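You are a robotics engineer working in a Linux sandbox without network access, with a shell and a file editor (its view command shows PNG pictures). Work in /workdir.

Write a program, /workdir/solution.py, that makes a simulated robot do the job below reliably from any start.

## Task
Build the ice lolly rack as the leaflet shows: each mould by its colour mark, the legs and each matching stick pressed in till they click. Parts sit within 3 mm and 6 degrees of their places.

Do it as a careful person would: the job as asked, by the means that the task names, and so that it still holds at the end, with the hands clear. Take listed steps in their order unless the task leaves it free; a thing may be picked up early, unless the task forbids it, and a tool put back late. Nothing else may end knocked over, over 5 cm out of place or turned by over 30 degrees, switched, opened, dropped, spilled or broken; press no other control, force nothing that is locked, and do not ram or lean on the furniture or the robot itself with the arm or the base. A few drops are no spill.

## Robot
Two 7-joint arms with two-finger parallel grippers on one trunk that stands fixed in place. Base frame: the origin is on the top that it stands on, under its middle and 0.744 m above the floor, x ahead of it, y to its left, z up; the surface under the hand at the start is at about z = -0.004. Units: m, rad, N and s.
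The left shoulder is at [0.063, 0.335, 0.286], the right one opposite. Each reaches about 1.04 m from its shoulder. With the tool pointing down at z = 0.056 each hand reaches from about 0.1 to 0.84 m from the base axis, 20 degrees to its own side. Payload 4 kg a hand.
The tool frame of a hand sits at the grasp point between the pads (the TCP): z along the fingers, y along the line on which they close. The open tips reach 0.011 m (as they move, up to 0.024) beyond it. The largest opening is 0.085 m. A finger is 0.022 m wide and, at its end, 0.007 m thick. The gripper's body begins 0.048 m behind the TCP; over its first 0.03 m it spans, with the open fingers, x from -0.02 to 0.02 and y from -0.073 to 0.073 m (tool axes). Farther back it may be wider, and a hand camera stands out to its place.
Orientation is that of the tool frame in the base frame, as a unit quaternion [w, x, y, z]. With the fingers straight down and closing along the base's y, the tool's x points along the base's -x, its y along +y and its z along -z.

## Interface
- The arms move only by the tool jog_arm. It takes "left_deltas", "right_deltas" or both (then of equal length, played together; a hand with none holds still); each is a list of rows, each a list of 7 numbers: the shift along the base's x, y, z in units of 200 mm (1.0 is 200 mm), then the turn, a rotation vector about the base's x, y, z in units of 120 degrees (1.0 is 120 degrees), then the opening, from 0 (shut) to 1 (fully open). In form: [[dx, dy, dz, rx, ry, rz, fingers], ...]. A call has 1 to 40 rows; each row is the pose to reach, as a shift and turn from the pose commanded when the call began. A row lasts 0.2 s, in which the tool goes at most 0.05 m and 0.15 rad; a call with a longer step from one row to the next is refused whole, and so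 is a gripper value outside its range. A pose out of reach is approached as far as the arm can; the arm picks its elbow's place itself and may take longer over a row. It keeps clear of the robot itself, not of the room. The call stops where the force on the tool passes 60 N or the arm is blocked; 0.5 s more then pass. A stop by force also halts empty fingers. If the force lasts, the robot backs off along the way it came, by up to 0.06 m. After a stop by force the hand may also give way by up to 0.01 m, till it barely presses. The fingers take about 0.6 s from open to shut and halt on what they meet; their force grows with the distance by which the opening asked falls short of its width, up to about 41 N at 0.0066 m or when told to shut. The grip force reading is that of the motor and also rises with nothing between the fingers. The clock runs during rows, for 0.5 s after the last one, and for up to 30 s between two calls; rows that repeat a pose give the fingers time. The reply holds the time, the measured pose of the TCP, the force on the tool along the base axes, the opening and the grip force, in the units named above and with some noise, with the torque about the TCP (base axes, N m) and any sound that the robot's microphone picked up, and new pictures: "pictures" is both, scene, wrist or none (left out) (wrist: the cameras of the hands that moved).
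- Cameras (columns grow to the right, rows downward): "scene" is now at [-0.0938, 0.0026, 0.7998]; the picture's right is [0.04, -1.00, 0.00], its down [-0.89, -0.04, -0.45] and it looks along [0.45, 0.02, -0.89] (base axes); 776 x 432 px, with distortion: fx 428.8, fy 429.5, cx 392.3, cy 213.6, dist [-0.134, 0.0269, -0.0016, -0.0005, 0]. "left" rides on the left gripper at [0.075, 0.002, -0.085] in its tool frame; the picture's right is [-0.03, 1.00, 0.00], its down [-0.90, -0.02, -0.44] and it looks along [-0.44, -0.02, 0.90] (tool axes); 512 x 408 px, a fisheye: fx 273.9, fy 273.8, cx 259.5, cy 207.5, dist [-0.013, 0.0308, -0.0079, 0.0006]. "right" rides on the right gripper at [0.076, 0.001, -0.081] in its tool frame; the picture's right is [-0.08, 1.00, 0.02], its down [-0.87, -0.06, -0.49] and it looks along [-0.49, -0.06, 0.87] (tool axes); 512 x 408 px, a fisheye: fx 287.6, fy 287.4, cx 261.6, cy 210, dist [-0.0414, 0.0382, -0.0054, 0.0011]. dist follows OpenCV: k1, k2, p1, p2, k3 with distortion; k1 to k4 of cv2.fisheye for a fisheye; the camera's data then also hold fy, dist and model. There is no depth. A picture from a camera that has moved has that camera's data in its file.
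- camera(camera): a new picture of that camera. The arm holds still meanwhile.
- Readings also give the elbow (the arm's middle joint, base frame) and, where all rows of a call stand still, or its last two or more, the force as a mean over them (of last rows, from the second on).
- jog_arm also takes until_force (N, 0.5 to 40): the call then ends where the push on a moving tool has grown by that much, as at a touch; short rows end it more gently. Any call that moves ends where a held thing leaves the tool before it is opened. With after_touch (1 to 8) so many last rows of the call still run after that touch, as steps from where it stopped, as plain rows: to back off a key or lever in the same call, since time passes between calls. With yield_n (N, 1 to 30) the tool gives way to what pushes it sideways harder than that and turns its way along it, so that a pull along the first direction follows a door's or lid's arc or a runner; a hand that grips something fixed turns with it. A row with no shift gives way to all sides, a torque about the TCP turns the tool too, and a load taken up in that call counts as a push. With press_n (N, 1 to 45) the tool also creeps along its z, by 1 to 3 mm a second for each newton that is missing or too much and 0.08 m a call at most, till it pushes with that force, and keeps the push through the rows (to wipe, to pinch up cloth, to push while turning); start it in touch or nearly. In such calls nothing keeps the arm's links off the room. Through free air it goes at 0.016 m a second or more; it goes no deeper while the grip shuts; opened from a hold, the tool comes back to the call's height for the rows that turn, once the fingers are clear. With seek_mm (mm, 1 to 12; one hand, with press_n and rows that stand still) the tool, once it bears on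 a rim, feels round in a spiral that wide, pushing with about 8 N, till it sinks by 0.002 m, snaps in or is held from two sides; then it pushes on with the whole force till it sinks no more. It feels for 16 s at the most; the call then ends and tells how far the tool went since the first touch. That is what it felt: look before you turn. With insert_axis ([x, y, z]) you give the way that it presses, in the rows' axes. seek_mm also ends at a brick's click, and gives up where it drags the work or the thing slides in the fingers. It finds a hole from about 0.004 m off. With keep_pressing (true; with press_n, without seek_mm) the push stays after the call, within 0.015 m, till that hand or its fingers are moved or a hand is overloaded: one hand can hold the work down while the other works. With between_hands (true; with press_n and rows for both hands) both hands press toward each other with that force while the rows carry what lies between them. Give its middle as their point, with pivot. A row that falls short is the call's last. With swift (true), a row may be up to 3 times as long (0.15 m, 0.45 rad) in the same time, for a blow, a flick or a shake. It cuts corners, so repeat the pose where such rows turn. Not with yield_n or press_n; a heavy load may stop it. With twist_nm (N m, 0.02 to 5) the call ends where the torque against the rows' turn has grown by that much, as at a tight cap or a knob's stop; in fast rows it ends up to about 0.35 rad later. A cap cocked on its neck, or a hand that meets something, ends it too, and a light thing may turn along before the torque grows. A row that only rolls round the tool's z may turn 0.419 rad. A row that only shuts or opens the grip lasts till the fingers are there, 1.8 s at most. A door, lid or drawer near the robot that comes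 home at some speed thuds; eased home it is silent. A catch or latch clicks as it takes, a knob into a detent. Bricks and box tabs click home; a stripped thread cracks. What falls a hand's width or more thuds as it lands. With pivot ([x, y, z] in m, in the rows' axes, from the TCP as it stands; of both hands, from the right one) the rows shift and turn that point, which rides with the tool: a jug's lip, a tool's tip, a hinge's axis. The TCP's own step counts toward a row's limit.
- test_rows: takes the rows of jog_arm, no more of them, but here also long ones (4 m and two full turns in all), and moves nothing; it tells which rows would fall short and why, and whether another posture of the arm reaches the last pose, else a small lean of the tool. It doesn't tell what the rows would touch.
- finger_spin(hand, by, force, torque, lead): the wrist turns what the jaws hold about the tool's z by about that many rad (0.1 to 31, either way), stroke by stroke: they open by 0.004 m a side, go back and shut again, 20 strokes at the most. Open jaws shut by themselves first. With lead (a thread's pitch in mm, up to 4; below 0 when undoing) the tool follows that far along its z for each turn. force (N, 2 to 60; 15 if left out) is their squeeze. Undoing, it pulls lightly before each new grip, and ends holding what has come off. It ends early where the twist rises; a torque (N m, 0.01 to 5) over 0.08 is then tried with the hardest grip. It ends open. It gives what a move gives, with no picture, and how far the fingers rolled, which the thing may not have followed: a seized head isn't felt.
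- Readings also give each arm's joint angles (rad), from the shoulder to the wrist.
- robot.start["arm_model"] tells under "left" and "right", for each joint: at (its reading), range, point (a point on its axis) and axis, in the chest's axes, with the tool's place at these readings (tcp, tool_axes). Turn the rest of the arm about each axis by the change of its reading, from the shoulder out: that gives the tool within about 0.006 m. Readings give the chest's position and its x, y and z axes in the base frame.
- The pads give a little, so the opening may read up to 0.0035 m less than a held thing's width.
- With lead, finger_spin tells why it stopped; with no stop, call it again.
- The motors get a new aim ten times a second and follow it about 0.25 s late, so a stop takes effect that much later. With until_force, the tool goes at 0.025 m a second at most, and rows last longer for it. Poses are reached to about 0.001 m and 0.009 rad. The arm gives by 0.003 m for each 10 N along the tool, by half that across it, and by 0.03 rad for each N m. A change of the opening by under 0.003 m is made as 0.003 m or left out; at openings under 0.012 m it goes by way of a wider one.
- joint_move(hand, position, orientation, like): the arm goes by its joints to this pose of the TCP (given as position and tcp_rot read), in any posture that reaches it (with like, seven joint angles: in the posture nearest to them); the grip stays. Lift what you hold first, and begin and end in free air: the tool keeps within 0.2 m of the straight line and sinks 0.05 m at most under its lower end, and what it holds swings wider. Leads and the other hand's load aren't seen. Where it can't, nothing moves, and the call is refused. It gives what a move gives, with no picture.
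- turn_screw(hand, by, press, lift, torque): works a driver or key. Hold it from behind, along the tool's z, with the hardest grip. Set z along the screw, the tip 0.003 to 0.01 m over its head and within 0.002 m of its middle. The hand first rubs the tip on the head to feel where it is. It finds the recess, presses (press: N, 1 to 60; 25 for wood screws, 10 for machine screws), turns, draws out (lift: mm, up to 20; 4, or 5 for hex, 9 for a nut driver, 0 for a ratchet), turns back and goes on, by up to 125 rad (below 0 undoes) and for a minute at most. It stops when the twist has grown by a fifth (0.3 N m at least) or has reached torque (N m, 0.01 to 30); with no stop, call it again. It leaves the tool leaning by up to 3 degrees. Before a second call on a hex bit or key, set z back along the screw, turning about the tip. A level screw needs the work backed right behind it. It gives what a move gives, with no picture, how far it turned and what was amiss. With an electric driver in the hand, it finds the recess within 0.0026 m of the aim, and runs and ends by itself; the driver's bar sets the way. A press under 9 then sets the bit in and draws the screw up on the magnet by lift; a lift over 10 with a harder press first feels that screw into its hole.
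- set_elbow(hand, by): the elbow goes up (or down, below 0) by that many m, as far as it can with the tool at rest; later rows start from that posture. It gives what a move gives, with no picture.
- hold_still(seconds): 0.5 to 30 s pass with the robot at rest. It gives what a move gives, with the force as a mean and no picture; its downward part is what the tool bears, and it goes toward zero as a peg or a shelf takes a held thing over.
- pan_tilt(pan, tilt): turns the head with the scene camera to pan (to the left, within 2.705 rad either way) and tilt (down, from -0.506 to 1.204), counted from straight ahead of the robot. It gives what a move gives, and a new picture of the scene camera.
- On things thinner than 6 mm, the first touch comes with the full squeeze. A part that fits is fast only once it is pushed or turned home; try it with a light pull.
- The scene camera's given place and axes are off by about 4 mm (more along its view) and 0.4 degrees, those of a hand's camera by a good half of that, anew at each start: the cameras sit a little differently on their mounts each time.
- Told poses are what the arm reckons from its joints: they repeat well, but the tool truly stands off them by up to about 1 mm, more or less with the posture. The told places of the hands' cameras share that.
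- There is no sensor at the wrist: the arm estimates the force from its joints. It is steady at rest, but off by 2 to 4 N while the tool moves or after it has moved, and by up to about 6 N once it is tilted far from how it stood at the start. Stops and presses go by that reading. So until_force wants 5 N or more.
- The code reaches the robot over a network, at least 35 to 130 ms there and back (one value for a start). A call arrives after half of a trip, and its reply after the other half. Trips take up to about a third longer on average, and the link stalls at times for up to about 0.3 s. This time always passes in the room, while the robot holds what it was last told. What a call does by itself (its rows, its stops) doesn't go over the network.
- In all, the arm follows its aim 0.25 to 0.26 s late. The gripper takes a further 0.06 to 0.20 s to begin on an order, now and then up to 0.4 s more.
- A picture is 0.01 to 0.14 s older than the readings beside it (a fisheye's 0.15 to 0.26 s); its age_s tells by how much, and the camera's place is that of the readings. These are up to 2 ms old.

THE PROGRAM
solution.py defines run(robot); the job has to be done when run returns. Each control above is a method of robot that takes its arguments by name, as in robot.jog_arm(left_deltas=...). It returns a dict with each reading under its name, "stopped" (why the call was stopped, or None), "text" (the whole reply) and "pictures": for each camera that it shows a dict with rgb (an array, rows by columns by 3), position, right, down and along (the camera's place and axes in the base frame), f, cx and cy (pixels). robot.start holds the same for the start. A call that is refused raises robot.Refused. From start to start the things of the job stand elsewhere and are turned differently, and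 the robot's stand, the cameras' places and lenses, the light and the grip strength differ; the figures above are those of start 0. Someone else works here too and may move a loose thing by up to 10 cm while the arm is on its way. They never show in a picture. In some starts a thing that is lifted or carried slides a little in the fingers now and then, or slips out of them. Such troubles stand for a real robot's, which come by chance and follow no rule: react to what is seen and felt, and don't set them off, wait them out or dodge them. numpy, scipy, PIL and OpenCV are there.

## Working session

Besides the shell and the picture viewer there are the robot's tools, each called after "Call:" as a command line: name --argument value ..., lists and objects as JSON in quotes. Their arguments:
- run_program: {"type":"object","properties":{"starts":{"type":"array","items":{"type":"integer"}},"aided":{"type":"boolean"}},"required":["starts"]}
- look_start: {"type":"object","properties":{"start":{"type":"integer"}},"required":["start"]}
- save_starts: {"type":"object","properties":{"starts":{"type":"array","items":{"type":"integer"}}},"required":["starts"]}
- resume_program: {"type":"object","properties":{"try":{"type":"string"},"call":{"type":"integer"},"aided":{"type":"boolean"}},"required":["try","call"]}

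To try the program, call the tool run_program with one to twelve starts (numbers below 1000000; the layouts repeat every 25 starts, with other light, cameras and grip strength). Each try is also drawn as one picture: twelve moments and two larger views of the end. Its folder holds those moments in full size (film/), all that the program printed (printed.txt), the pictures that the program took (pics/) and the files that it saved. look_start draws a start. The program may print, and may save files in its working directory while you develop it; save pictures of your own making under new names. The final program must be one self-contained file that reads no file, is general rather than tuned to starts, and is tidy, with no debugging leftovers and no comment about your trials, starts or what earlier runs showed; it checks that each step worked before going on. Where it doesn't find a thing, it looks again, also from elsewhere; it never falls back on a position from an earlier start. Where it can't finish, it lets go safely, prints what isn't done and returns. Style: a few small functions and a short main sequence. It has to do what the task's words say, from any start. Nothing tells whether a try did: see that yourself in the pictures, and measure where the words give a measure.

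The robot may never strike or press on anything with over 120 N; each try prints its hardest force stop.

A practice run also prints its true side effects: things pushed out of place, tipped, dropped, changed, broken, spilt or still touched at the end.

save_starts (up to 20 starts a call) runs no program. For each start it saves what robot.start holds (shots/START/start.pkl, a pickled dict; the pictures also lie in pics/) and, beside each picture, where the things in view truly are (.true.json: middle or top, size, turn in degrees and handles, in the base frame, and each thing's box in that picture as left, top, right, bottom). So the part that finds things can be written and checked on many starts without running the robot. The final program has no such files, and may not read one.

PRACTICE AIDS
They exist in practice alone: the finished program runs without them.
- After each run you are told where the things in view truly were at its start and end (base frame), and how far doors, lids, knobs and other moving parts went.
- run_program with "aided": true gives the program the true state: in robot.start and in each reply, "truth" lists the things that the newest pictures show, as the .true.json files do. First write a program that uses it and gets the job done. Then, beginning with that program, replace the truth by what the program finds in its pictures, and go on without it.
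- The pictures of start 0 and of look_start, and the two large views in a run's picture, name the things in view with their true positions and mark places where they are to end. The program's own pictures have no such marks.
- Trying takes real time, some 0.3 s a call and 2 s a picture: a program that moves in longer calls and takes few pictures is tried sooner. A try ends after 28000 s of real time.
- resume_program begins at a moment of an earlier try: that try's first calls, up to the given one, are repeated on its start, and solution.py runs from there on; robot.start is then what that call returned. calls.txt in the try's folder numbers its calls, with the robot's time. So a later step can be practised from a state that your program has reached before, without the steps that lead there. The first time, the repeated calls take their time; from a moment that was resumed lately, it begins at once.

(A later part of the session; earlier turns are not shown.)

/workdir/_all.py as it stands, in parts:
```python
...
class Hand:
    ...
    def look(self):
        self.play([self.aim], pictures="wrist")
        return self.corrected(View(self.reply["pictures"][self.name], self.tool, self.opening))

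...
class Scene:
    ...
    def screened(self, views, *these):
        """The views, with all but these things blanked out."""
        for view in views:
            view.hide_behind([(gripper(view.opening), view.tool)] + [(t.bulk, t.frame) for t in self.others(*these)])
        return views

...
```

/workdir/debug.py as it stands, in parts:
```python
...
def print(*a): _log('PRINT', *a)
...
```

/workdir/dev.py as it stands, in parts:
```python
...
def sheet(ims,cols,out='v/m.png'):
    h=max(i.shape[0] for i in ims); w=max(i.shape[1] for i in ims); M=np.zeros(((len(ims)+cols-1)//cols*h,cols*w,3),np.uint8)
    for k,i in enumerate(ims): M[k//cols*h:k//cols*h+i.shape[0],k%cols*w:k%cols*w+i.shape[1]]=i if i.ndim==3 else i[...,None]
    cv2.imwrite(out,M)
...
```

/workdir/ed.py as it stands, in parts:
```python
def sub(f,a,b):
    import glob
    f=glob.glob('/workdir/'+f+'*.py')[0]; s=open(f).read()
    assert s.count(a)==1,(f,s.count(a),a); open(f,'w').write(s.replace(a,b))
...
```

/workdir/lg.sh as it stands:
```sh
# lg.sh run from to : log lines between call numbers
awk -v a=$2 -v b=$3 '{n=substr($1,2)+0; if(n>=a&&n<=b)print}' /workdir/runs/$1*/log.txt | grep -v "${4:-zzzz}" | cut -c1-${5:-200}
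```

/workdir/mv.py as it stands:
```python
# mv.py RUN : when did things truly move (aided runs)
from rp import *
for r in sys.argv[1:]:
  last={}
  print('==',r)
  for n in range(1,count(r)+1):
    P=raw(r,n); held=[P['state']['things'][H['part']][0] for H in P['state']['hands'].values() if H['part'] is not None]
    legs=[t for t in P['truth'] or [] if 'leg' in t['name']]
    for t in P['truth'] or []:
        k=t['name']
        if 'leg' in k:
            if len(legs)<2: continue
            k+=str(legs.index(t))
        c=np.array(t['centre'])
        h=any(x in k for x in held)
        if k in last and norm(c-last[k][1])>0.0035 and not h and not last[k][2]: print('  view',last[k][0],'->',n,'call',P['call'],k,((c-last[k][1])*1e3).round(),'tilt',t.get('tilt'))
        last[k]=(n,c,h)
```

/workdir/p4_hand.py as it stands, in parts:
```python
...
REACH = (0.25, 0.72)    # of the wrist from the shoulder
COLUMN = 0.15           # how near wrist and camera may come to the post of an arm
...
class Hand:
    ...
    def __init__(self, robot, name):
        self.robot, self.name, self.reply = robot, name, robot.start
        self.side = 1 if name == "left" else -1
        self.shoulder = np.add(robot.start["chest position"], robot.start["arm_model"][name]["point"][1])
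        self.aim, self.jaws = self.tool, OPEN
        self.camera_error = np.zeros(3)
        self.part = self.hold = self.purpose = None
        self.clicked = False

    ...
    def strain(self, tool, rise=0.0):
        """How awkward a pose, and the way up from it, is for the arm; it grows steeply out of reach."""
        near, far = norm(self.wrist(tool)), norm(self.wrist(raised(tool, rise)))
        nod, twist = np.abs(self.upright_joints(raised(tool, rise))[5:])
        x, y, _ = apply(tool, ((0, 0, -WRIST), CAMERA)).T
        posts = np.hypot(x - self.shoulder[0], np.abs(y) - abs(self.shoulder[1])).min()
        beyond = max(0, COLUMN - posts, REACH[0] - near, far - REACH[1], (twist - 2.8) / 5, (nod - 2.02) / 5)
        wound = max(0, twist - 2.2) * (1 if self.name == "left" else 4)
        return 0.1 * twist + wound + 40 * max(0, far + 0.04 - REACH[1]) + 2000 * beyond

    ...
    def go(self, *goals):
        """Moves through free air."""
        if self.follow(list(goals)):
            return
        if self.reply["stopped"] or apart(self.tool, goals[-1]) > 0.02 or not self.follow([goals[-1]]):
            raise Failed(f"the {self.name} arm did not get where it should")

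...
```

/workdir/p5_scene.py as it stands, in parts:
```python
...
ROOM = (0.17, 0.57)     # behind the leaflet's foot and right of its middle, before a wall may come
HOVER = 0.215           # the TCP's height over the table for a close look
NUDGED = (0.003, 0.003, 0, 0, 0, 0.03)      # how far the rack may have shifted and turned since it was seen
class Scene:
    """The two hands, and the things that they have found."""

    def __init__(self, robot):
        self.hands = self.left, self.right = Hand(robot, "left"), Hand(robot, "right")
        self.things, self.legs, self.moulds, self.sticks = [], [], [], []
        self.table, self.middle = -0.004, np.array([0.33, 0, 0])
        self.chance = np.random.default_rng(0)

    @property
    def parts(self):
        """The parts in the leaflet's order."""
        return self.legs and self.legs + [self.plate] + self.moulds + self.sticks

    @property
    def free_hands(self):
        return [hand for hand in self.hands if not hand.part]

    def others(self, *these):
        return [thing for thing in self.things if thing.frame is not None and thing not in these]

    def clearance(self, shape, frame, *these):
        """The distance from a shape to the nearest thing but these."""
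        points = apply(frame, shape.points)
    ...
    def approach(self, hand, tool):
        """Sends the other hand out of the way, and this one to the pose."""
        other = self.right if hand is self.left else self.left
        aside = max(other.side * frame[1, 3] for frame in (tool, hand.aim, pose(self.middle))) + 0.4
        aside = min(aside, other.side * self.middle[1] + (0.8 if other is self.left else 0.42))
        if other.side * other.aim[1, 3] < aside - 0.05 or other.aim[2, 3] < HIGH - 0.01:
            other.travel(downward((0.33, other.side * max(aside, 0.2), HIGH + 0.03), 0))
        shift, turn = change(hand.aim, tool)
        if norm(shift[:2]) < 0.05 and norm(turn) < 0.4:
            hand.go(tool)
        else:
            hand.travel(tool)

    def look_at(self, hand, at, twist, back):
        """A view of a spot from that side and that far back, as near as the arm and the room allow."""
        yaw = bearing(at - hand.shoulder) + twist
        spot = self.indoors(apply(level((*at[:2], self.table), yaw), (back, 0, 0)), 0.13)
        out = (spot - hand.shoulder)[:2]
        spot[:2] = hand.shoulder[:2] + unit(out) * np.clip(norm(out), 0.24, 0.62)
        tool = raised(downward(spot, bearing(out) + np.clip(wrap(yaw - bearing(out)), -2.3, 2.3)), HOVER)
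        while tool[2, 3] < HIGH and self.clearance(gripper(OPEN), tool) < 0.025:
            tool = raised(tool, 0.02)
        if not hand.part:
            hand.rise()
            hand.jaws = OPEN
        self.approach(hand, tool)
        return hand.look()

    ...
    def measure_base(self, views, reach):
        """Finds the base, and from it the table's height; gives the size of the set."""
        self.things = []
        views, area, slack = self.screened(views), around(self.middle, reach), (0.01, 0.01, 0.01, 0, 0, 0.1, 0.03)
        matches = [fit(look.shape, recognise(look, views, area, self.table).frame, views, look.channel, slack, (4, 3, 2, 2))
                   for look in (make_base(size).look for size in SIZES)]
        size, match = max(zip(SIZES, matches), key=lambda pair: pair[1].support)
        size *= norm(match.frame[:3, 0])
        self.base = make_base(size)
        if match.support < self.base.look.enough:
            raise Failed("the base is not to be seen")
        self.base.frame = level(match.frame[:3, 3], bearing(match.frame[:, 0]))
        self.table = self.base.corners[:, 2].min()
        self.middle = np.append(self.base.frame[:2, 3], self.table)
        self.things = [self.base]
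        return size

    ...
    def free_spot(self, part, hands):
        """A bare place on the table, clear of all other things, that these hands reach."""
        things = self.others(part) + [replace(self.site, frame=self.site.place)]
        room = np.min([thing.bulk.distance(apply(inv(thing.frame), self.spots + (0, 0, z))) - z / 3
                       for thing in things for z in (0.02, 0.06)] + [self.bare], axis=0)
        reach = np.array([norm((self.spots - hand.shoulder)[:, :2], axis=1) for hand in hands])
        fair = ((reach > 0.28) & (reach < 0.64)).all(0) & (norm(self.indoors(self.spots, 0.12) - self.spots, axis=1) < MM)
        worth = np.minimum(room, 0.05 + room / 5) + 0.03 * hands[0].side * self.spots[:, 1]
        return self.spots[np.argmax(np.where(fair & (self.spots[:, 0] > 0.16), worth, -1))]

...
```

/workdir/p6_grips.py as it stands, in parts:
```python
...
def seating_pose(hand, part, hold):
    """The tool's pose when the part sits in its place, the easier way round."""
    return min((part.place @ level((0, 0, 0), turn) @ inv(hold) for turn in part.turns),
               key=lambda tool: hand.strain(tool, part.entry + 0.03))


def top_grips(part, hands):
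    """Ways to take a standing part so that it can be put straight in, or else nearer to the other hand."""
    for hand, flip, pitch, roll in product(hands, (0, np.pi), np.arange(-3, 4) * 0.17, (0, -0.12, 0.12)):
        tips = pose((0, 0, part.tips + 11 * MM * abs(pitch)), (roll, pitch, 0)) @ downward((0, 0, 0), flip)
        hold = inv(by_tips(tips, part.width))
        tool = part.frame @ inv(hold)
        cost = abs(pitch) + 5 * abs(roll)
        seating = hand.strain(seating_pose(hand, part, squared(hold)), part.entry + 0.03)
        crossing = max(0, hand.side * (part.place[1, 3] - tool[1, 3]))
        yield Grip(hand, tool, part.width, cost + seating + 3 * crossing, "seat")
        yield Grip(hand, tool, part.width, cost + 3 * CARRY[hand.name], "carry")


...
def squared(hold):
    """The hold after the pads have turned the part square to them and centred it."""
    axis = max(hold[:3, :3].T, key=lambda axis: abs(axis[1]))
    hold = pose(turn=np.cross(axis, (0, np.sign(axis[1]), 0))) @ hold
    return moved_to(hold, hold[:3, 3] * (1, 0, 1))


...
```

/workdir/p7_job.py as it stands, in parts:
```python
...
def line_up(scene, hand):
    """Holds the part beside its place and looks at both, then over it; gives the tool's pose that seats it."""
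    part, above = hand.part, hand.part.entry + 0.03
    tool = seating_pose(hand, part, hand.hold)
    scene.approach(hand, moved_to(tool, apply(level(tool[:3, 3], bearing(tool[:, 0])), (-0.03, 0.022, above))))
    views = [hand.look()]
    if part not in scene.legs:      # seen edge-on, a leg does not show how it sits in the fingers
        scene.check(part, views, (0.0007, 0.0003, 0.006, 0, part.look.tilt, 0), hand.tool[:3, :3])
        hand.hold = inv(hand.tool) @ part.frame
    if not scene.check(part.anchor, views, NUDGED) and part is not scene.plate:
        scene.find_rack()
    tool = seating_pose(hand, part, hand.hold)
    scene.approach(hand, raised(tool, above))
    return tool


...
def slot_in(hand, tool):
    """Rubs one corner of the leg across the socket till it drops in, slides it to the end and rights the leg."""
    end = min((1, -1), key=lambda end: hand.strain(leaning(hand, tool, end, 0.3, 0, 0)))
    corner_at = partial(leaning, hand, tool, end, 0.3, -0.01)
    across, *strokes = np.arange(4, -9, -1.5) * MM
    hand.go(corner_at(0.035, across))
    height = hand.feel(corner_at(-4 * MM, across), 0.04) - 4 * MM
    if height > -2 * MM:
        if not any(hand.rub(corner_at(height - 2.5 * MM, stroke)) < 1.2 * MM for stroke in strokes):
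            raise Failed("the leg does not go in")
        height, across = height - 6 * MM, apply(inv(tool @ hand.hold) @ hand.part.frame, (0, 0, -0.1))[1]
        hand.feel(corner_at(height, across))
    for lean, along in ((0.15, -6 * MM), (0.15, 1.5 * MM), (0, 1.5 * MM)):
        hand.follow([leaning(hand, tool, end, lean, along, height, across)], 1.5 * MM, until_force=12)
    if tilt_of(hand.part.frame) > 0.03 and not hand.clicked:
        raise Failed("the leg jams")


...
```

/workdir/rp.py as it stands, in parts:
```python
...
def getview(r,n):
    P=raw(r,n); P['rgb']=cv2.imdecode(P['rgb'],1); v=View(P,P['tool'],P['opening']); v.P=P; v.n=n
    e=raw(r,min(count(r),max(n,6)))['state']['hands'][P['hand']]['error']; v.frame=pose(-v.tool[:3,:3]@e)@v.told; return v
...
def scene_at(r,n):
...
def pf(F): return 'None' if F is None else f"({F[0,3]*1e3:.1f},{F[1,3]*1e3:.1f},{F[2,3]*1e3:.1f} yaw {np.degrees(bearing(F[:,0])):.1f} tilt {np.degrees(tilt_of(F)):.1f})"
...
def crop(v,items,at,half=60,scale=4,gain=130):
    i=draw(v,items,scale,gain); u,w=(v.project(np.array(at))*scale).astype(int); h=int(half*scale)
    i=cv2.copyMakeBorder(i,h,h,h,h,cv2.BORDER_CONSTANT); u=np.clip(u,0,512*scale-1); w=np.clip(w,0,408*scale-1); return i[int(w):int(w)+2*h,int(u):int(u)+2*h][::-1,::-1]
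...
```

```bash
cd /workdir; cat > e16.py <<'P'
from ed import sub, cut
sub('p4_hand.py','''        self.camera_error = np.zeros(3)
        self.part =''','''        self.camera_error = np.zeros(3)
        self.bound = -np.inf        # the least y that leaves room for the other hand
        self.part =''')
sub('p4_hand.py','''beyond = max(0, COLUMN - posts, REACH[0] - near, far - REACH[1], (twist - 2.8) / 5, (nod - 2.02) / 5)''',
'''beyond = max(0, COLUMN - posts, self.bound - y.min(), REACH[0] - near, far - REACH[1],
                     (twist - 2.8) / 5, (nod - 2.02) / 5)''')
sub('p5_scene.py','''HOVER = 0.215 ''','''ASIDE = {"left": 0.8, "right": 0.42}        # how far from the base a hand can wait
HOVER = 0.215 ''')
sub('p5_scene.py','''(0.8 if other is self.left else 0.42))''','''ASIDE[other.name])''')
sub('p5_scene.py','''        out = (spot - hand.shoulder)[:2]
''','''        out = np.maximum(spot[:2], (0.12, hand.bound + 0.07)) - hand.shoulder[:2]
''')
sub('p5_scene.py','''        self.middle = np.append(self.base.frame[:2, 3], self.table)
''','''        self.middle = np.append(self.base.frame[:2, 3], self.table)
        self.left.bound = self.middle[1] - ASIDE["right"] + 0.17
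''')
sub('p5_scene.py','''        worth = np.minimum(room, 0.05 + room / 5) + 0.03 * hands[0].side * self.spots[:, 1]
        return self.spots[np.argmax(np.where(fair & (self.spots[:, 0] > 0.16), worth, -1))]''',
'''        fair &= (self.spots[:, :2] > (0.16, hands[-1].bound + 0.1)).all(1)
        worth = np.minimum(room, 0.05 + room / 5) + 0.03 * hands[0].side * self.spots[:, 1]
        return self.spots[np.argmax(np.where(fair, worth, -1))]''')
sub('p3_things.py','''    @property
    def wedged(self):''','''    @property
    def hover(self):
        """How far over its seat it is brought; it may have slid down in the fingers."""
        return max(self.entry + 0.03, 0.065)

    @property
    def wedged(self):''')
sub('p6_grips.py','hand.strain(tool, part.entry + 0.03))','hand.strain(tool, part.hover))')
sub('p6_grips.py','squared(hold)), part.entry + 0.03)','squared(hold)), part.hover)')
sub('p7_job.py','part, above = hand.part, hand.part.entry + 0.03','part, above = hand.part, hand.part.hover')
sub('p7_job.py','hand.go(corner_at(0.035, across))','hand.go(corner_at(0.05, across))')
P
python e16.py; python ev.py 031_start600 800 1010; sh lg.sh 031_start600 825 880 'recognise\|SHORT\|joint_move' 170
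```

```text
031_start600 807:r27s=28 836:l11s=11 SNAP 
  845:DROP teal stick z241 845:slip 886:r11s=11 893:nohome 911:l11s=11 919:nohome 937:r11s=11 RACK 976:nohome 991:r11s=11 1006:STOPPED
[826 1624]   view 107 left (356.9,264.4,211.0 yaw -78.9 tilt 179.7)
[831 1632]   view 108 left (357.5,265.1,210.4 yaw 6.7 tilt 179.9)
[831 1632]   fit inspect teal stick sup 0.76 seen 71 moved [0.5 0.2 0.6] [0.5 0.1 0.5] err [-0.   0.6 -0.7] dyaw 0.3 truetilt 0 age 0
[831 1632]   grip teal stick left (358.4,264.4,112.9 yaw 7.3 tilt 179.5) w 11.1 cost 0.13 crowd 0.00 out [0. 0.] 0 seat at [-0. -0. 12.] 0.0s
[834 1638]    left {'until_force': 8} pos [0.3584, 0.2636, 0.1309] F [2.0, 0.1, 0.6] open 0.0206 heard None None
[835 1643]    left {'until_force': 6} pos [0.3588, 0.2645, 0.1126] F [0.9, -0.4, 1.2] open 0.0206 heard None None
[835 1643]   feel left 0.6
[836 1644]   grasped teal stick 0.0112 expected 0.0111
[838 1647] LINE_UP left
[841 1652]   view 109 left (342.0,29.4,259.9 yaw 6.4 tilt 179.5)
[841 1652]   fit line_up teal stick sup 0.78 seen 35 moved [-1.3 -0.2 -0.7] [-0.3  2.3 -0. ] err [-0.8 -0.1 -1.2] dyaw 0.4 truetilt 1 age 0
[841 1652]   fit line_up teal mould sup 0.84 seen 52 moved [-0.3  1.1  0. ] [0.  0.  0.3] err [0.7 0.4 1.5] dyaw -0.1 truetilt 0 age 0
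[843 1655]    left {'until_force': 8} pos [0.3738, 0.0114, 0.2413] F [1.3, -1.2, 1.0] open 0.0196 heard snap None
[845 1658] FAULT teal stick (373.8,11.4,241.2 yaw 6.9 tilt 177.7) 0.0
[845 1658] PRINT the teal stick slipped out of the fingers; trying again
[846 1660] BUILD_IN teal stick
[846 1660]   grip teal stick right (373.6,11.3,240.7 yaw 6.9 tilt 179.7) w 11.1 cost 0.14 crowd 0.00 out [0. 0.] 0 seat at [-0.  0. 12.] 0.0s
[854 1673]   view 110 right (373.0,11.0,250.9 yaw 92.9 tilt 179.8)
[859 1680]   view 111 right (373.9,11.0,251.1 yaw 7.0 tilt 179.7)
[859 1680]   fit inspect teal stick sup 0.05 seen 108 moved [-4.   4.2 -0.2] [ 0.2  0.1 -6.5] err [-4.5  6.3 79.9] dyaw -7.7 truetilt 2 age 0
[866 1694]   view 112 left (320.2,-15.7,230.7 yaw -152.7 tilt 179.8)
[871 1702]   view 113 left (420.4,-25.4,230.8 yaw -38.1 tilt 179.8)
[877 1713]   view 114 left (387.6,70.1,230.5 yaw 76.4 tilt 179.9)
[877 1713]   grip teal stick right (373.7,9.4,160.5 yaw 7.9 tilt 179.1) w 11.1 cost 0.14 crowd 0.00 out [0. 0.] 0 seat at [ 0.  0. 12.] 0.0s
[877 1713]   grip teal stick right (373.7,9.4,160.5 yaw 7.9 tilt 179.1) w 11.1 cost 0.14 crowd 0.00 out [0. 0.] 0 seat at [ 0.  0. 12.] 0.0sTraceback (most recent call last):
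  File "/workdir/e16.py", line 2, in <module>
    sub('p4_hand.py','''        self.camera_error = np.zeros(3)
    ~~~^^^^^^^^^^^^^^^^^^^^^^^^^^^^^^^^^^^^^^^^^^^^^^^^^^^^^^^^
            self.part =''','''        self.camera_error = np.zeros(3)
            ^^^^^^^^^^^^^^^^^^^^^^^^^^^^^^^^^^^^^^^^^^^^^^^^^^^^^^^^^
            self.bound = -np.inf        # the least y that leaves room for the other hand
            ^^^^^^^^^^^^^^^^^^^^^^^^^^^^^^^^^^^^^^^^^^^^^^^^^^^^^^^^^^^^^^^^^^^^^^^^^^^^^
            self.part =''')
            ^^^^^^^^^^^^^^^
  File "/workdir/ed.py", line 3, in sub
    f=glob.glob('/workdir/'+f+'*.py')[0]; s=open(f).read()
      ~~~~~~~~~~~~~~~~~~~~~~~~~~~~~~~^^^
IndexError: list index out of range
```

```bash
cd /workdir && sed -i "s/sub('\(p[0-9]\)_[a-z]*.py'/sub('\1'/" e16.py && python e16.py; python ev.py 031_start605 660 790; python ev.py 031_start619 1060 1140;  sh lg.sh 031_start605 712 780 'recognise\|SHORT\|joint_move\|view\|grip' 170;  sh lg.sh 031_start619 1094 1130 'recognise\|SHORT\|joint_move\|view\|grip' 170
```

```text
031_start605 675:l11s=11 
  684:DROP teal stick z195 684:slip 685:arm 721:r11s=11 RACK 760:nohome 775:r11s=11 SNAP
031_start619 1094:l11s=11 1109:nohome 1128:r11s=11 SNAP
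[719 1469]    right {'until_force': 8} pos [0.3718, -0.0751, 0.1824] F [-1.4, 0.3, 2.2] open 0.0211 heard None None
[720 1473]    right {'until_force': 6} pos [0.3721, -0.0755, 0.1652] F [-0.8, 0.3, 1.6] open 0.0211 heard None None
[720 1473]   feel left 0.3
[721 1475]   grasped teal stick 0.0112 expected 0.0112
[723 1478] LINE_UP right
[725 1480]   fit line_up teal stick sup 0.47 seen 39 moved [-1.   0.1 -1. ] [-0.  -0.1  0. ] err [-0.5  0.3 -0.9] dyaw -0.4 truetilt 0 age 0
[725 1480]   fit line_up teal mould sup 0.44 seen 52 moved [4.5 0.6 0. ] [-0.  0.  0.] err [ 35.2 -23.  -86.8] dyaw -1.4 truetilt 0 age 0
[725 1480] FIND_RACK
[744 1514]   fit find_rack plate sup 0.81 seen 154 moved [-1.2 -0.3  0. ] [ 0.  -0.   0.2] err [0.1 0.3 0.5] dyaw -0.0 truetilt 0 age 0
[751 1529]    right {'until_force': 8} pos [0.3914, -0.0774, 0.199] F [1.4, 0.2, -0.5] open 0.0112 heard None None
[752 1535]    right {'until_force': 6} pos [0.3918, -0.0775, 0.1678] F [-0.9, 2.6, 0.0] open 0.0112 heard None TOUCH
[753 1536]    right {'until_force': 6} pos [0.3917, -0.0774, 0.1678] F [-0.3, 2.2, 0.5] open 0.0112 heard None TOUCH
[753 1536]   feel left 22.8
[754 1542]    right {'press_n': 10, 'seek_mm': 5} pos [0.395, -0.0788, 0.1618] F [0.8, 0.9, 1.5] open 0.0112 heard None it sank and bears again, or is held from two sides
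[755 1544]    right {'press_n': 18} pos [0.3956, -0.0782, 0.1617] F [-2.7, -1.4, 17.5] open 0.0112 heard None None
[756 1547]    right {'press_n': 30} pos [0.3961, -0.0778, 0.1614] F [-3.8, -2.3, 29.1] open 0.0112 heard None None
[757 1549]    right {'press_n': 45} pos [0.3993, -0.0775, 0.1598] F [-2.9, -5.2, 44.8] open 0.0112 heard None None
[758 1552]    right {'press_n': 1} pos [0.3949, -0.0787, 0.1616] F [0.7, 1.7, 0.2] open 0.0112 heard None None
[760 1555] PRINT the teal stick did not go home; trying again
[761 1556] BUILD_IN teal stick
[770 1570]   fit inspect teal stick sup 0.50 seen 76 moved [ 3.5 -0.2  0. ] [-0.8 -0.1  0. ] err [-1.1  1.  -3.3] dyaw 0.8 truetilt 8 age 0
[773 1575]    right {'until_force': 8} pos [0.3929, -0.0774, 0.1731] F [0.3, 1.9, -0.2] open 0.0208 heard None None
[774 1580]    right {'until_force': 6} pos [0.3928, -0.0769, 0.1556] F [1.3, 2.0, 1.6] open 0.0208 heard None None
[774 1580]   feel left 0.5
[775 1581]   grasped teal stick 0.0112 expected 0.0112
[777 1584] LINE_UP right
[779 1586]   fit line_up teal stick sup 0.75 seen 42 moved [-1.   0.1  4.2] [-0.  -0.7  0. ] err [-2.7  0.7  0.3] dyaw 0.0 truetilt 7 age 0
[779 1586]   fit line_up teal mould sup 0.84 seen 52 moved [1.3 0.7 0. ] [-0.  -0.  -0.1] err [0.5 0.9 1.2] dyaw -0.3 truetilt 0 age 0
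[1094 2461]   grasped blue stick 0.0112 expected 0.0111
[1096 2464] LINE_UP left
[1099 2468]   fit line_up blue stick sup 0.50 seen 38 moved [ 0.  -0.5 -0. ] [ 0.1 -0.   0. ] 
[1099 2468]   fit line_up blue mould sup 0.45 seen 52 moved [ 1.4 -5.2  0. ] [ 0.   0.  -0.2] err [-20.9 -43.9 -85.2] dyaw -0.2 truetilt 6 age 0
[1101 2470]    left {'until_force': 8} pos [0.3366, 0.173, 0.2475] F [0.0, -1.5, 2.1] open 0.0112 heard None TOUCH
[1102 2472]    left {'until_force': 8} pos [0.3358, 0.1725, 0.2477] F [0.3, -1.5, 2.3] open 0.0112 heard None TOUCH
[1102 2472]   feel left 103.8
[1103 2495]    left {'press_n': 10, 'seek_mm': 5} pos [0.3323, 0.1676, 0.1668] F [0.5, -0.4, 0.2] open 0.0112 heard None None
[1104 2497]    left {'press_n': 18} pos [0.3327, 0.1674, 0.1623] F [-2.0, 0.8, 18.0] open 0.0112 heard None None
[1105 2500]    left {'press_n': 30} pos [0.3327, 0.1676, 0.1619] F [-3.3, 3.4, 30.5] open 0.0112 heard None None
[1106 2502]    left {'press_n': 45} pos [0.3328, 0.1674, 0.1618] F [-6.1, 5.1, 45.2] open 0.0112 heard None None
[1107 2505]    left {'press_n': 1} pos [0.3323, 0.1677, 0.162] F [0.6, -0.7, 2.7] open 0.0112 heard None None
[1109 2508] PRINT the blue stick did not go home; trying again
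[1110 2509] BUILD_IN blue stick
[1123 2530]   fit inspect blue stick sup 0.45 seen 79 moved [-3.6 -5.8  2. ] [-0.2  0.  -1.2] 
[1126 2536]    right {'until_force': 8} pos [0.3326, 0.1669, 0.1754] F [0.2, 0.9, 0.5] open 0.0211 heard None None
[1127 2540]    right {'until_force': 6} pos [0.3322, 0.1674, 0.1578] F [1.2, 0.2, 1.8] open 0.0211 heard None None
[1127 2540]   feel left 0.2
[1128 2542]   grasped blue stick 0.0112 expected 0.0111
[1130 2544] LINE_UP right
```

```bash
cd /workdir && python ev.py 031_start619; sh lg.sh 031_start619 80 110 'SHORT\|joint_move\|view\|mould\|until' 190 | head -50; sh lg.sh 031_start619 688 760 'SHORT\|joint_move\|view\|mould\|until' 190 | grep "teal\|PRINT" | head
```

```text
031_start619 96:r27s=28 LAY 141:l6s=6 
  147:DROP leg z299 147:slip REF 222:l17c=18 LAY 264:l81p=81 HO 284:r6s=6 .. 411:r27s=27 
  415:DROP teal mould z299 415:slip 444:r27s=28 .. 644:r27s=28 
  653:DROP green mould z243 653:slip 691:r27s=28 REF 767:noroom REF 832:noroom REF 898:noroom REF 964:noroom REF 1027:STOPPED 1045:l11s=11 
  1055:DROP blue stick z186 1055:slip 1094:l11s=11 1109:nohome 1128:r11s=11 SNAP 1159:l15p=15 HO 1179:r11s=11 SNAP 1220:l15p=15 HO 1241:r11s=11 
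  1253:DROP pink stick z397 1253:slip 1283:r15c=15 LAY 1313:arm 1314:arm 1316:arm 1317:STOPPED MISSING ['teal stick', 'pink stick']
[81 151] base 1.0675706177779969 (361.9,136.8,13.1 yaw -2.0 tilt 0.0) table -0.008267274121094757
[81 151]   recognise stick stand  sup 0.58 seen 472 (469.3,437.6,66.7 yaw -91.9 tilt 0.0)  4.9s
[81 151]   recognise plate  sup 0.83 seen 768 (200.4,-84.0,12.2 yaw 58.1 tilt 3.3) err [-0.6 -0.4 -0.2] dyaw 0.1 truetilt 3 age 0 25.9s
[81 151]   recognise leg  sup 0.74 seen 94 (302.7,409.0,91.8 yaw -76.4 tilt 0.0) err [-0.3 -1.   1.8] dyaw 0.6 truetilt 0 age 0 11.0s
[81 151]   recognise leg  sup 0.68 seen 94 (305.2,503.5,91.3 yaw -6.2 tilt 0.0) err [ 0.2 -0.5  1.3] dyaw -0.2 truetilt 0 age 0 9.9s
[81 151]   recognise teal stick  sup 0.70 seen 109 (500.1,296.8,71.0 yaw 3.5 tilt 4.3) err [-0.9  0.7 -1.2] dyaw 0.5 truetilt 4 age 0 14.0s
[81 151]   recognise teal stick  sup 0.70 seen 109 (500.1,296.8,71.0 yaw 3.5 tilt 4.3) err [-0.9  0.7 -1.2] dyaw 0.5 truetilt 4 age 0 16.1s
[81 151]   recognise blue stick  sup 0.59 seen 95 (420.1,582.5,72.1 yaw 132.0 tilt 2.0)  12.5s
[81 151]   recognise blue stick  sup 0.59 seen 95 (420.1,582.5,72.1 yaw 132.0 tilt 2.0)  13.8s
[81 151]   recognise purple stick  sup 0.65 seen 131 (589.1,472.8,8.9 yaw 87.8 tilt 108.4)  14.5s
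[81 151]   recognise purple stick  sup 0.65 seen 131 (589.1,472.8,8.9 yaw 87.8 tilt 108.4)  17.8s
[81 151]   recognise pink stick  sup 0.77 seen 130 (375.9,334.5,15.3 yaw 145.0 tilt 106.1)  19.2s
[81 151]   recognise pink stick  sup 0.77 seen 130 (375.9,334.5,15.3 yaw 145.0 tilt 106.1)  20.8s
[81 151]   recognise red stick  sup 0.82 seen 86 (428.1,471.1,72.6 yaw -167.6 tilt 0.6) err [-0.  -0.8  0.4] dyaw 0.4 truetilt 0 age 0 11.3s
[81 151]   recognise red stick  sup 0.82 seen 86 (428.1,471.1,72.6 yaw -167.6 tilt 0.6) err [-0.  -0.8  0.4] dyaw 0.4 truetilt 0 age 0 10.9s
[81 151]   recognise orange stick  sup 0.84 seen 79 (508.1,404.7,71.5 yaw -2.8 tilt 0.9) err [-1.1 -0.3 -0.7] dyaw -0.8 truetilt 0 age 0 8.3s
[81 151]   recognise orange stick  sup 0.84 seen 79 (508.1,404.7,71.5 yaw -2.8 tilt 0.9) err [-1.1 -0.3 -0.7] dyaw -0.8 truetilt 0 age 0 9.9s
[81 151]   recognise yellow stick  sup 0.72 seen 124 (588.2,555.7,9.0 yaw 94.8 tilt 107.3) err [-0.5 -1.1  0.3] dyaw 0.8 truetilt 106 age 0 10.6s
[81 151]   recognise yellow stick  sup 0.72 seen 124 (588.2,555.7,9.0 yaw 94.8 tilt 107.3) err [-0.5 -1.1  0.3] dyaw 0.8 truetilt 106 age 0 12.8s
[81 151]   recognise green stick  sup 0.83 seen 85 (425.8,407.2,72.1 yaw 159.3 tilt 1.0) err [-0.  -0.9 -0.1] dyaw 0.3 truetilt 0 age 0 3.0s
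[81 151]   recognise green stick  sup 0.83 seen 85 (425.8,407.2,72.1 yaw 159.3 tilt 1.0) err [-0.  -0.9 -0.1] dyaw 0.3 truetilt 0 age 0 2.2s
[82 182] MAKE_ROOM leg
[95 209]   feel left 0.2
[98 214] LAY_DOWN right
[103 228]   feel left 2.3
[704 1476] BUILD_IN teal stick
[704 1476]   grip teal stick NONE
[722 1516]   recognise teal stick  sup 0.43 seen 116 (555.1,276.3,16.5 yaw -169.0 tilt 102.7) err [ 0.9 -0.5 -3. ] dyaw 10.0 truetilt 102 age 0 0.5s
[722 1516]   recognise teal stick FALLEN sup 0.68 seen 126 (553.2,277.1,19.8 yaw 27.3 tilt 103.1) err [-1.   0.3  0.4] dyaw 26.3 truetilt 102 age 0 14.3s
[722 1516]   recognise teal stick  sup 0.43 seen 116 (555.1,276.3,16.5 yaw -169.0 tilt 102.7) err [ 0.9 -0.5 -3. ] dyaw 10.0 truetilt 102 age 0 0.6s
[722 1516]   recognise teal stick FALLEN sup 0.68 seen 126 (553.2,277.1,19.8 yaw 27.3 tilt 103.1) err [-1.   0.3  0.4] dyaw 26.3 truetilt 102 age 0 15.2s
[722 1516]   grip teal stick NONE
```

```bash
cd /workdir && python mv.py 031_start619 | grep -i "teal stick\|tray\|stand" | head; sh lg.sh 031_start619 704 725 | grep view; python rp.py 031_start619 1 3 4 $(sh lg.sh 031_start619 704 725 | grep view | awk '{print $4}' | head -2) "teal stick" stand leaflet
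```

```text
  view 24 -> 25 call 151 teal stick [ 54. -30. -39.] tilt 104
[711 1497]   view 99 left (510.6,235.7,207.2 yaw -136.6 tilt 179.9)
[716 1505]   view 100 left (599.7,254.9,226.5 yaw -22.1 tilt 179.9)
[722 1516]   view 101 left (551.5,337.2,207.1 yaw 92.4 tilt 180.0)Traceback (most recent call last):
  File "/workdir/rp.py", line 36, in <module>
    sc=scene_at(r,n) if len(v.P['state']['things'])>5 and v.P['state']['things'][2][1] is not None else scene_at(r,18) if count(r)>17 else pickle.load(open(f'sv/{r[-3:]}.pkl','rb')); sc.screened([v],*[t for t in sc.others() if any(k in t.name or k=='all' for k in names)]); items=[((t.look if t.stands else t.fallen[0]).shape,t.frame) for t in sc.others() if any(k in t.name or k=='all' for k in names)]
                                                                                                                                                                                                                                                                                                                   ~~~~~~~~^^^
IndexError: tuple index out of range
```

View /workdir/v/m.png

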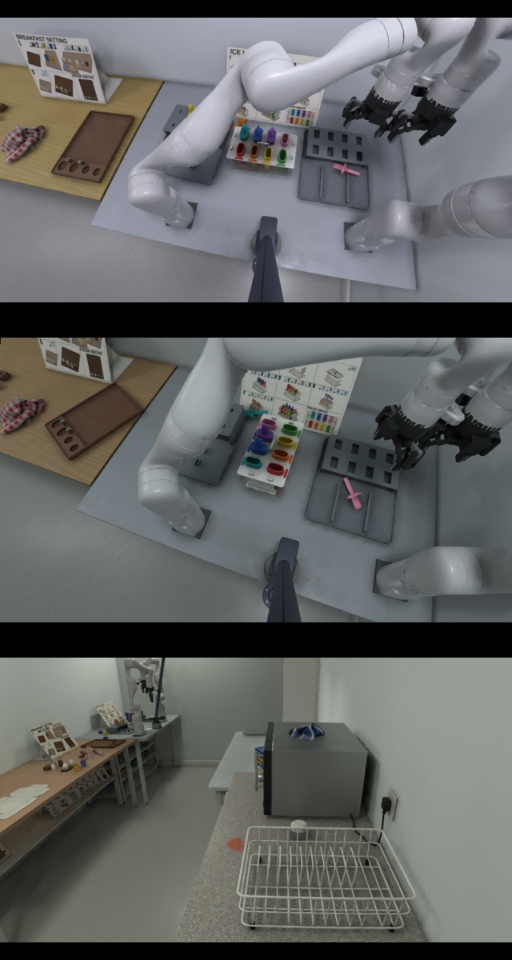

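```bash
cd /workdir && sed -i 's/(t.look if t.stands else t.fallen\[0\])/(t.look if t.stands or not t.fallen else t.fallen[0])/' rp.py && python - <<'P'
from rp import *
r='031_start619'
sc=scene_at(r,103); t=sc.get('teal stick'); print(pf(t.frame))
ims=[]
for n in (99,100,101):
    v=getview(r,n); sc.screened([v],t,sc.stand,sc.things[1])
    ims.append(crop(v,[(t.look.shape,t.frame),(sc.stand.look.shape,sc.stand.frame),(sc.things[1].look.shape,sc.things[1].frame)],t.frame[:3,3],100,2.2))
sheet(ims,3)
P
```

```text
(553.2,277.1,19.8 yaw 27.3 tilt 103.1)
```

View /workdir/v/m.png

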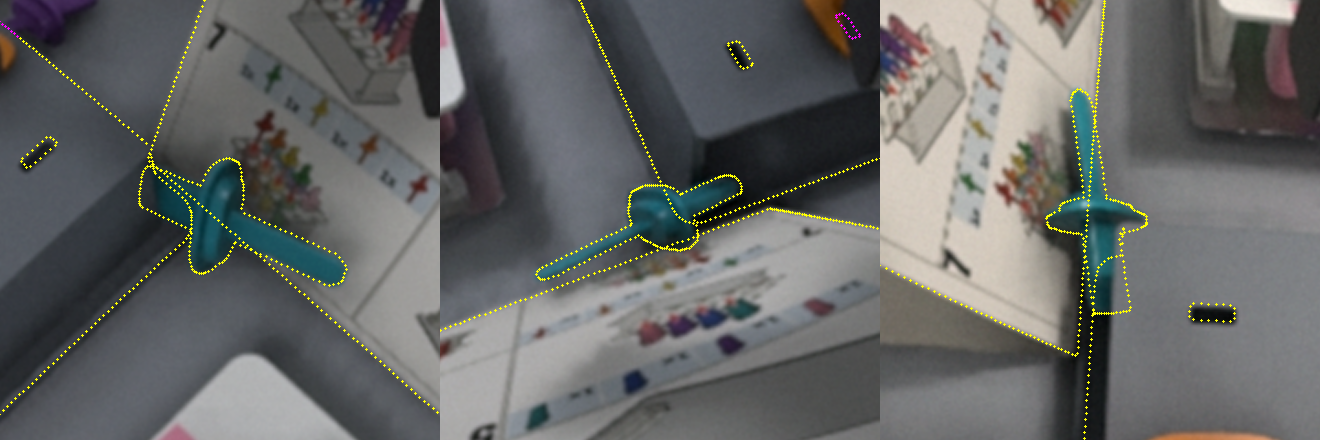

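```bash
cd /workdir; sh lg.sh 031_start621 625 690 'SHORT\|joint_move\|mould' 190 | head -48
```

```text
[630 1274]   grip purple stick right (432.9,-194.6,424.1 yaw 35.4 tilt 165.5) w 10.4 cost 0.12 crowd 0.00 out [0. 0.] 0 seat at [-0. -0. 12.] 0.0s
[633 1278]   view 87 right (432.9,-195.0,494.2 yaw 35.4 tilt 165.5)
[633 1278]   fit take_over purple stick sup 0.72 seen 72 moved [ 0.4  0.6 -0. ] [  0.3   0.2 -11.3] err [ 1.   0.1 -0.7] dyaw 1.1 truetilt 14 age 0
[633 1278]   grip purple stick right (432.5,-192.7,424.0 yaw 24.1 tilt 165.6) w 10.4 cost 0.11 crowd 0.00 out [0. 0.] 0 seat at [ 0. -0. 12.] 0.0s
[636 1283]    right {'until_force': 8} pos [0.4317, -0.1927, 0.442] F [1.7, -0.9, -0.1] open 0.0201 heard None None
[637 1288]    right {'until_force': 6} pos [0.4325, -0.1926, 0.4239] F [2.3, -1.9, -0.3] open 0.0201 heard None None
[637 1288]   feel left 0.2
[638 1289]   grasped purple stick 0.0105 expected 0.0104
[644 1305] LINE_UP right
[647 1311]    right {} pos [0.4435, -0.2404, 0.362] F [1.9, -2.9, -0.4] open 0.019 heard thud None
[649 1314] FAULT purple stick (443.5,-240.4,362.0 yaw 10.6 tilt 173.0) 0.0
[649 1314] PRINT the purple stick slipped out of the fingers; trying again
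[649 1314] BUILD_IN purple stick
[649 1314]   grip purple stick right (443.6,-240.4,361.9 yaw 10.6 tilt 173.1) w 10.4 cost 0.05 crowd 0.00 out [0. 0.] 0 seat at [-0.  0. 12.] 0.0s
[654 1323]   view 88 right (447.6,-239.0,306.6 yaw 96.6 tilt 179.7)
[658 1329]   view 89 right (447.7,-238.1,307.1 yaw 10.7 tilt 179.7)
[658 1329]   fit inspect purple stick sup 0.00 seen 77 moved [0. 0. 0.] [0. 0. 0.] err [-24.4  54.9 306.1] dyaw 22.6 truetilt 92 age 1
[662 1335]   view 90 right (451.9,-298.8,307.3 yaw -85.5 tilt 179.6)
[666 1342]   view 91 right (500.1,-209.2,307.1 yaw 29.0 tilt 179.7)
[670 1348]   view 92 right (399.0,-202.3,307.0 yaw 143.7 tilt 179.7)
[670 1348]   recognise purple stick  sup 0.51 seen 141 (474.7,-300.7,12.8 yaw 4.1 tilt 80.9) err [1.1 2.7 1.1] dyaw 16.1 truetilt 92 age 4 0.5s
[670 1348]   recognise purple stick  sup 0.66 seen 139 (473.6,-302.4,9.0 yaw 2.0 tilt 98.6) err [0.2 1.  0.5] dyaw 14.0 truetilt 92 age 4 0.5s
[670 1348]   grip purple stick right (483.3,-323.0,15.6 yaw -28.1 tilt 167.4) w 57.8 cost 3.70 crowd 0.05 out [ 17. -10.] 0 carry at [  5. -14.  21.] 4.7s
[670 1348]   grip purple stick right (483.3,-323.0,15.6 yaw -28.1 tilt 167.4) w 57.8 cost 3.70 crowd 0.05 out [ 17. -10.] 0 carry at [  5. -14.  21.] 6.0s
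[675 1375]    right {'until_force': 8} pos [0.4831, -0.3228, 0.0502] F [-0.8, -1.9, 1.8] open 0.068 heard None TOUCH
[676 1376]    right {'until_force': 8} pos [0.4835, -0.3227, 0.0502] F [-0.1, -1.7, 1.6] open 0.068 heard None TOUCH
[676 1376]   feel left 34.6
[676 1376] PRINT something is in the way to the purple stick; trying again
[677 1378] BUILD_IN purple stick
[677 1378]   grip purple stick right (474.9,-341.7,20.4 yaw -88.1 tilt 167.4) w 22.0 cost 3.79 crowd 0.00 out [ 17. -10.] 0 carry at [ 0. -7. 35.] 4.7s
[680 1387]   view 93 right (473.5,-302.9,206.9 yaw 3.2 tilt 179.7)
[685 1395]   view 94 right (473.9,-302.4,206.9 yaw -82.7 tilt 179.7)
[685 1395]   fit inspect purple stick sup 0.68 seen 144 moved [-0.  -0.5  0.3] [-4.7 -0.4  0.2] err [ 0.1  0.6 -0. ] dyaw 14.2 truetilt 92 age 6
[685 1395]   grip purple stick right (475.0,-342.2,20.8 yaw -87.9 tilt 167.4) w 22.0 cost 3.49 crowd 0.00 out [ 17. -10.] 0 carry at [  0. -10.  35.] 3.9s
[688 1409]    right {'until_force': 8} pos [0.4749, -0.3417, 0.0385] F [0.8, -3.0, -0.3] open 0.0323 heard None None
[689 1412]    right {'until_force': 6} pos [0.4755, -0.3418, 0.03] F [1.0, -3.0, 0.1] open 0.0323 heard None TOUCH
[690 1414]    right {'until_force': 6} pos [0.4752, -0.3423, 0.03] F [1.5, -2.9, -0.6] open 0.0323 heard None TOUCH
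[690 1414]   feel left 9.2
[690 1414] PRINT something is in the way to the purple stick; trying again
```

```bash
cd /workdir && python ev.py 031_start623 900 1100; sh lg.sh 031_start623 950 1003 'SHORT\|joint_move\|mould' 190 | head -48
```

```text
031_start623 SNAP REF 979:way(l22c) 1010:way(l14p) 1025:way(l14p) 1038:way(l14p) 1053:STOPPED 1068:l10s=10 
  1073:DROP purple stick z299 1073:slip
[953 1991]   view 144 right (267.7,-509.3,207.7 yaw -120.7 tilt 179.7)
[957 1997]   view 145 right (401.4,-503.9,207.9 yaw -63.2 tilt 179.8)
[961 2003]   view 146 right (478.3,-403.7,207.5 yaw -5.8 tilt 179.8)
[965 2009]   view 147 right (426.6,-279.4,208.2 yaw 51.1 tilt 179.8)
[969 2016]   view 148 right (294.7,-255.9,207.6 yaw 108.8 tilt 179.9)
[969 2016] REFRESH
[969 2016]   recognise leaflet  sup 0.86 seen 165 (511.5,-59.5,-1.1 yaw 2.2 tilt 60.0)  2.4s
[969 2016]   recognise stick stand  sup 0.27 seen 460 (400.4,201.1,73.0 yaw -87.1 tilt 0.0)  0.3s
[969 2016]   recognise purple stick  sup 0.66 seen 41 (355.0,269.4,67.8 yaw -177.7 tilt 0.0)  0.8s
[969 2016]   recognise pink stick  sup 0.78 seen 144 (521.5,494.4,8.9 yaw -169.2 tilt 106.2)  1.3s
[969 2016]   recognise red stick  sup 0.63 seen 41 (357.3,209.1,66.7 yaw -178.1 tilt 0.9) err [-0.8  0.2 -2.9] dyaw -0.1 truetilt 0 age 0 0.7s
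[969 2016]   recognise orange stick  sup 0.56 seen 24 (439.1,154.5,66.7 yaw 2.2 tilt 0.3) err [ 1.1  0.5 -2.9] dyaw -0.8 truetilt 0 age 0 0.8s
[969 2016]   recognise yellow stick  sup 0.68 seen 66 (430.4,333.4,68.9 yaw 20.1 tilt 0.7) err [-0.7  0.4 -0.7] dyaw -0.9 truetilt 0 age 0 0.6s
[969 2016]   recognise green stick  sup 0.68 seen 26 (432.8,272.7,66.0 yaw 19.3 tilt 0.3) err [-0.2 -0.4 -3.5] dyaw 3.3 truetilt 0 age 0 0.8s
[969 2016]   grip blue stick left (403.3,424.5,30.7 yaw 115.8 tilt 180.0) w 22.1 cost 2.55 crowd 0.00 out [-10.  17.] -0 carry at [-0. -9. 22.] 1.6s
[977 2049]    left {'until_force': 8} pos [0.4035, 0.4245, 0.0488] F [1.4, 1.1, -1.3] open 0.0323 heard None None
[978 2051]    left {'until_force': 6} pos [0.404, 0.4247, 0.0476] F [1.7, 1.0, 0.0] open 0.0323 heard None TOUCH
[979 2052]    left {'until_force': 6} pos [0.4037, 0.4249, 0.0475] F [1.2, 1.4, 0.3] open 0.0323 heard None TOUCH
[979 2052]   feel left 16.8
[979 2052] PRINT something is in the way to the blue stick; trying again
[980 2054] BUILD_IN blue stick
[980 2054]   grip blue stick left (425.0,379.5,20.6 yaw 115.8 tilt 180.0) w 14.1 cost 2.57 crowd 0.56 out [-0. 20.] -0 pass at [ -0.  -8. -29.] 1.5s
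[983 2062]   view 149 left (413.7,402.6,207.3 yaw 33.9 tilt 179.5)
[988 2070]   view 150 left (413.5,402.9,207.9 yaw 119.7 tilt 179.8)
[988 2070]   fit inspect blue stick sup 0.15 seen 128 moved [-2.2 -6.  -0.1] [ -1.7  -0.2 -13.9] 
[994 2082]   view 151 left (403.4,343.5,207.7 yaw -99.7 tilt 179.8)
[999 2090]   view 152 left (471.5,418.2,207.6 yaw 14.9 tilt 179.7)
```

```bash
cd /workdir && python ev.py 031_start623 0 900; grep "stick stand\|blue stick" runs/031_start623/log.txt | cut -c1-170 | sed -n '1,4p;12,40p'; python mv.py 031_start623 | grep -i "blue stick\|tray\|stand\|red stick" | head -5; python - <<'P'
from rp import *
ims=[]
for r,n0,ns,name in (('031_start621',95,(91,93,94),'purple stick'),('031_start623',154,(149,151,152),'blue stick')):
    sc=scene_at(r,n0); t=sc.get(name); print(pf(t.frame))
    for n in ns:
        v=getview(r,n); sc.screened([v],t,sc.stand,sc.things[1])
        ims.append(crop(v,[(t.look.shape,t.frame),(sc.stand.look.shape,sc.stand.frame),(sc.things[1].look.shape,sc.things[1].frame)],t.frame[:3,3],100,2.2))
sheet(ims,3)
P
```

```text
031_start623 96:l6s=6 SNAP 131:l58c=57 LAY 173:l6s=6 
  183:DROP leg z130 183:slip 218:l16c=17 LAY 257:l76p=76 HO 276:r6s=6 SNAP RACK 337:r6s=6 
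  347:DROP plate z128 348:noin RACK 396:r26s=26 .. 568:r26s=26 
  574:DROP yellow mould z300 574:slip 608:miss(l53c) REF 681:noroom REF 744:noroom REF 808:STOPPED 824:r26s=26 
  832:DROP green mould z232 832:slip 865:r26s=26 894:l10s=10
[79 143]   recognise stick stand  sup 0.57 seen 574 (397.2,240.3,64.1 yaw -87.2 tilt 0.0)  4.9s
[79 143]   recognise blue stick  sup 0.75 seen 151 (380.9,408.8,9.6 yaw 127.1 tilt 107.0)  18.9s
[79 143]   recognise blue stick  sup 0.75 seen 151 (380.9,408.8,9.6 yaw 127.1 tilt 107.0)  13.8s
[681 1417]   recognise stick stand  sup 0.38 seen 285 (397.7,249.6,67.0 yaw -87.0 tilt 0.0)  0.6s
[923 1936]   recognise blue stick  sup 0.52 seen 13 (413.7,402.9,10.8 yaw -154.2 tilt 76.8)  0.4s
[923 1936]   recognise blue stick  sup 0.52 seen 13 (413.7,402.9,10.8 yaw -154.2 tilt 76.8)  0.4s
[969 2016]   recognise stick stand  sup 0.27 seen 460 (400.4,201.1,73.0 yaw -87.1 tilt 0.0)  0.3s
[969 2016]   grip blue stick left (403.3,424.5,30.7 yaw 115.8 tilt 180.0) w 22.1 cost 2.55 crowd 0.00 out [-10.  17.] -0 carry at [-0. -9. 22.] 1.6s
[979 2052] PRINT something is in the way to the blue stick; trying again
[980 2054] BUILD_IN blue stick
[980 2054]   grip blue stick left (425.0,379.5,20.6 yaw 115.8 tilt 180.0) w 14.1 cost 2.57 crowd 0.56 out [-0. 20.] -0 pass at [ -0.  -8. -29.] 1.5s
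[988 2070]   fit inspect blue stick sup 0.15 seen 128 moved [-2.2 -6.  -0.1] [ -1.7  -0.2 -13.9] 
[1004 2099]   recognise blue stick  sup 0.59 seen 144 (381.3,408.3,9.2 yaw 126.9 tilt 106.5)  1.2s
[1004 2099]   recognise blue stick  sup 0.59 seen 144 (381.3,408.3,9.2 yaw 126.9 tilt 106.5)  1.2s
[1004 2099]   grip blue stick left (352.2,387.7,34.7 yaw 35.3 tilt 167.4) w 14.3 cost 0.41 crowd 0.03 out [0. 0.] 0 pass at [  1. -10. -40.] 0.4s
[1004 2099]   grip blue stick left (352.2,387.7,34.7 yaw 35.3 tilt 167.4) w 14.3 cost 0.41 crowd 0.03 out [0. 0.] 0 pass at [  1. -10. -40.] 0.4s
[1010 2116] PRINT something is in the way to the blue stick; trying again
[1011 2118] BUILD_IN blue stick
[1011 2118]   grip blue stick left (360.1,393.3,31.0 yaw 35.3 tilt 180.0) w 14.3 cost 0.44 crowd 0.01 out [0. 0.] 0 pass at [  1.  -9. -24.] 0.2s
[1020 2133]   fit inspect blue stick sup 0.66 seen 151 moved [ 0.4  1.2 -0.6] [0.  1.  0.4] 
[1020 2133]   grip blue stick left (360.6,394.3,30.9 yaw 35.8 tilt 180.0) w 14.3 cost 0.46 crowd 0.02 out [0. 0.] 0 pass at [  1.  -9. -24.] 0.2s
[1025 2146] PRINT something is in the way to the blue stick; trying again
[1026 2148] BUILD_IN blue stick
[1026 2148]   grip blue stick left (352.8,388.7,34.8 yaw 35.8 tilt 167.4) w 14.3 cost 0.90 crowd 0.01 out [0. 0.] 0 pass at [  1. -10. -40.] 0.2s
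[1034 2162]   fit inspect blue stick sup 0.66 seen 151 moved [ 0. -0.  0.] [ 0.3  0.2 -0.1] 
[1034 2162]   grip blue stick left (352.8,388.7,34.9 yaw 35.8 tilt 167.4) w 14.3 cost 0.90 crowd 0.00 out [0. 0.] 0 pass at [  1.  -9. -40.] 0.2s
[1038 2173] PRINT something is in the way to the blue stick; trying again
[1039 2175] BUILD_IN blue stick
[1039 2175]   grip blue stick left (360.6,394.3,31.0 yaw 35.8 tilt 180.0) w 14.3 cost 0.96 crowd 0.02 out [0. 0.] 0 pass at [  1.  -9. -24.] 0.3s
[1048 2191]   fit inspect blue stick sup 0.70 seen 151 moved [-0.1  0.2  0.2] [0.1 0.5 0.2] 
[1048 2191]   grip blue stick left (360.6,394.4,31.3 yaw 36.2 tilt 180.0) w 14.3 cost 0.97 crowd 0.01 out [0. 0.] 0 pass at [  1.  -9. -24.] 0.2s
[1053 2205] PRINT stopped blue stick something is in the way to the blue stick
[1350 2890] MISSING ['yellow mould', 'blue stick']
(473.5,-302.9,9.3 yaw 2.2 tilt 93.8)
(381.3,408.3,9.2 yaw 126.9 tilt 106.5)
```

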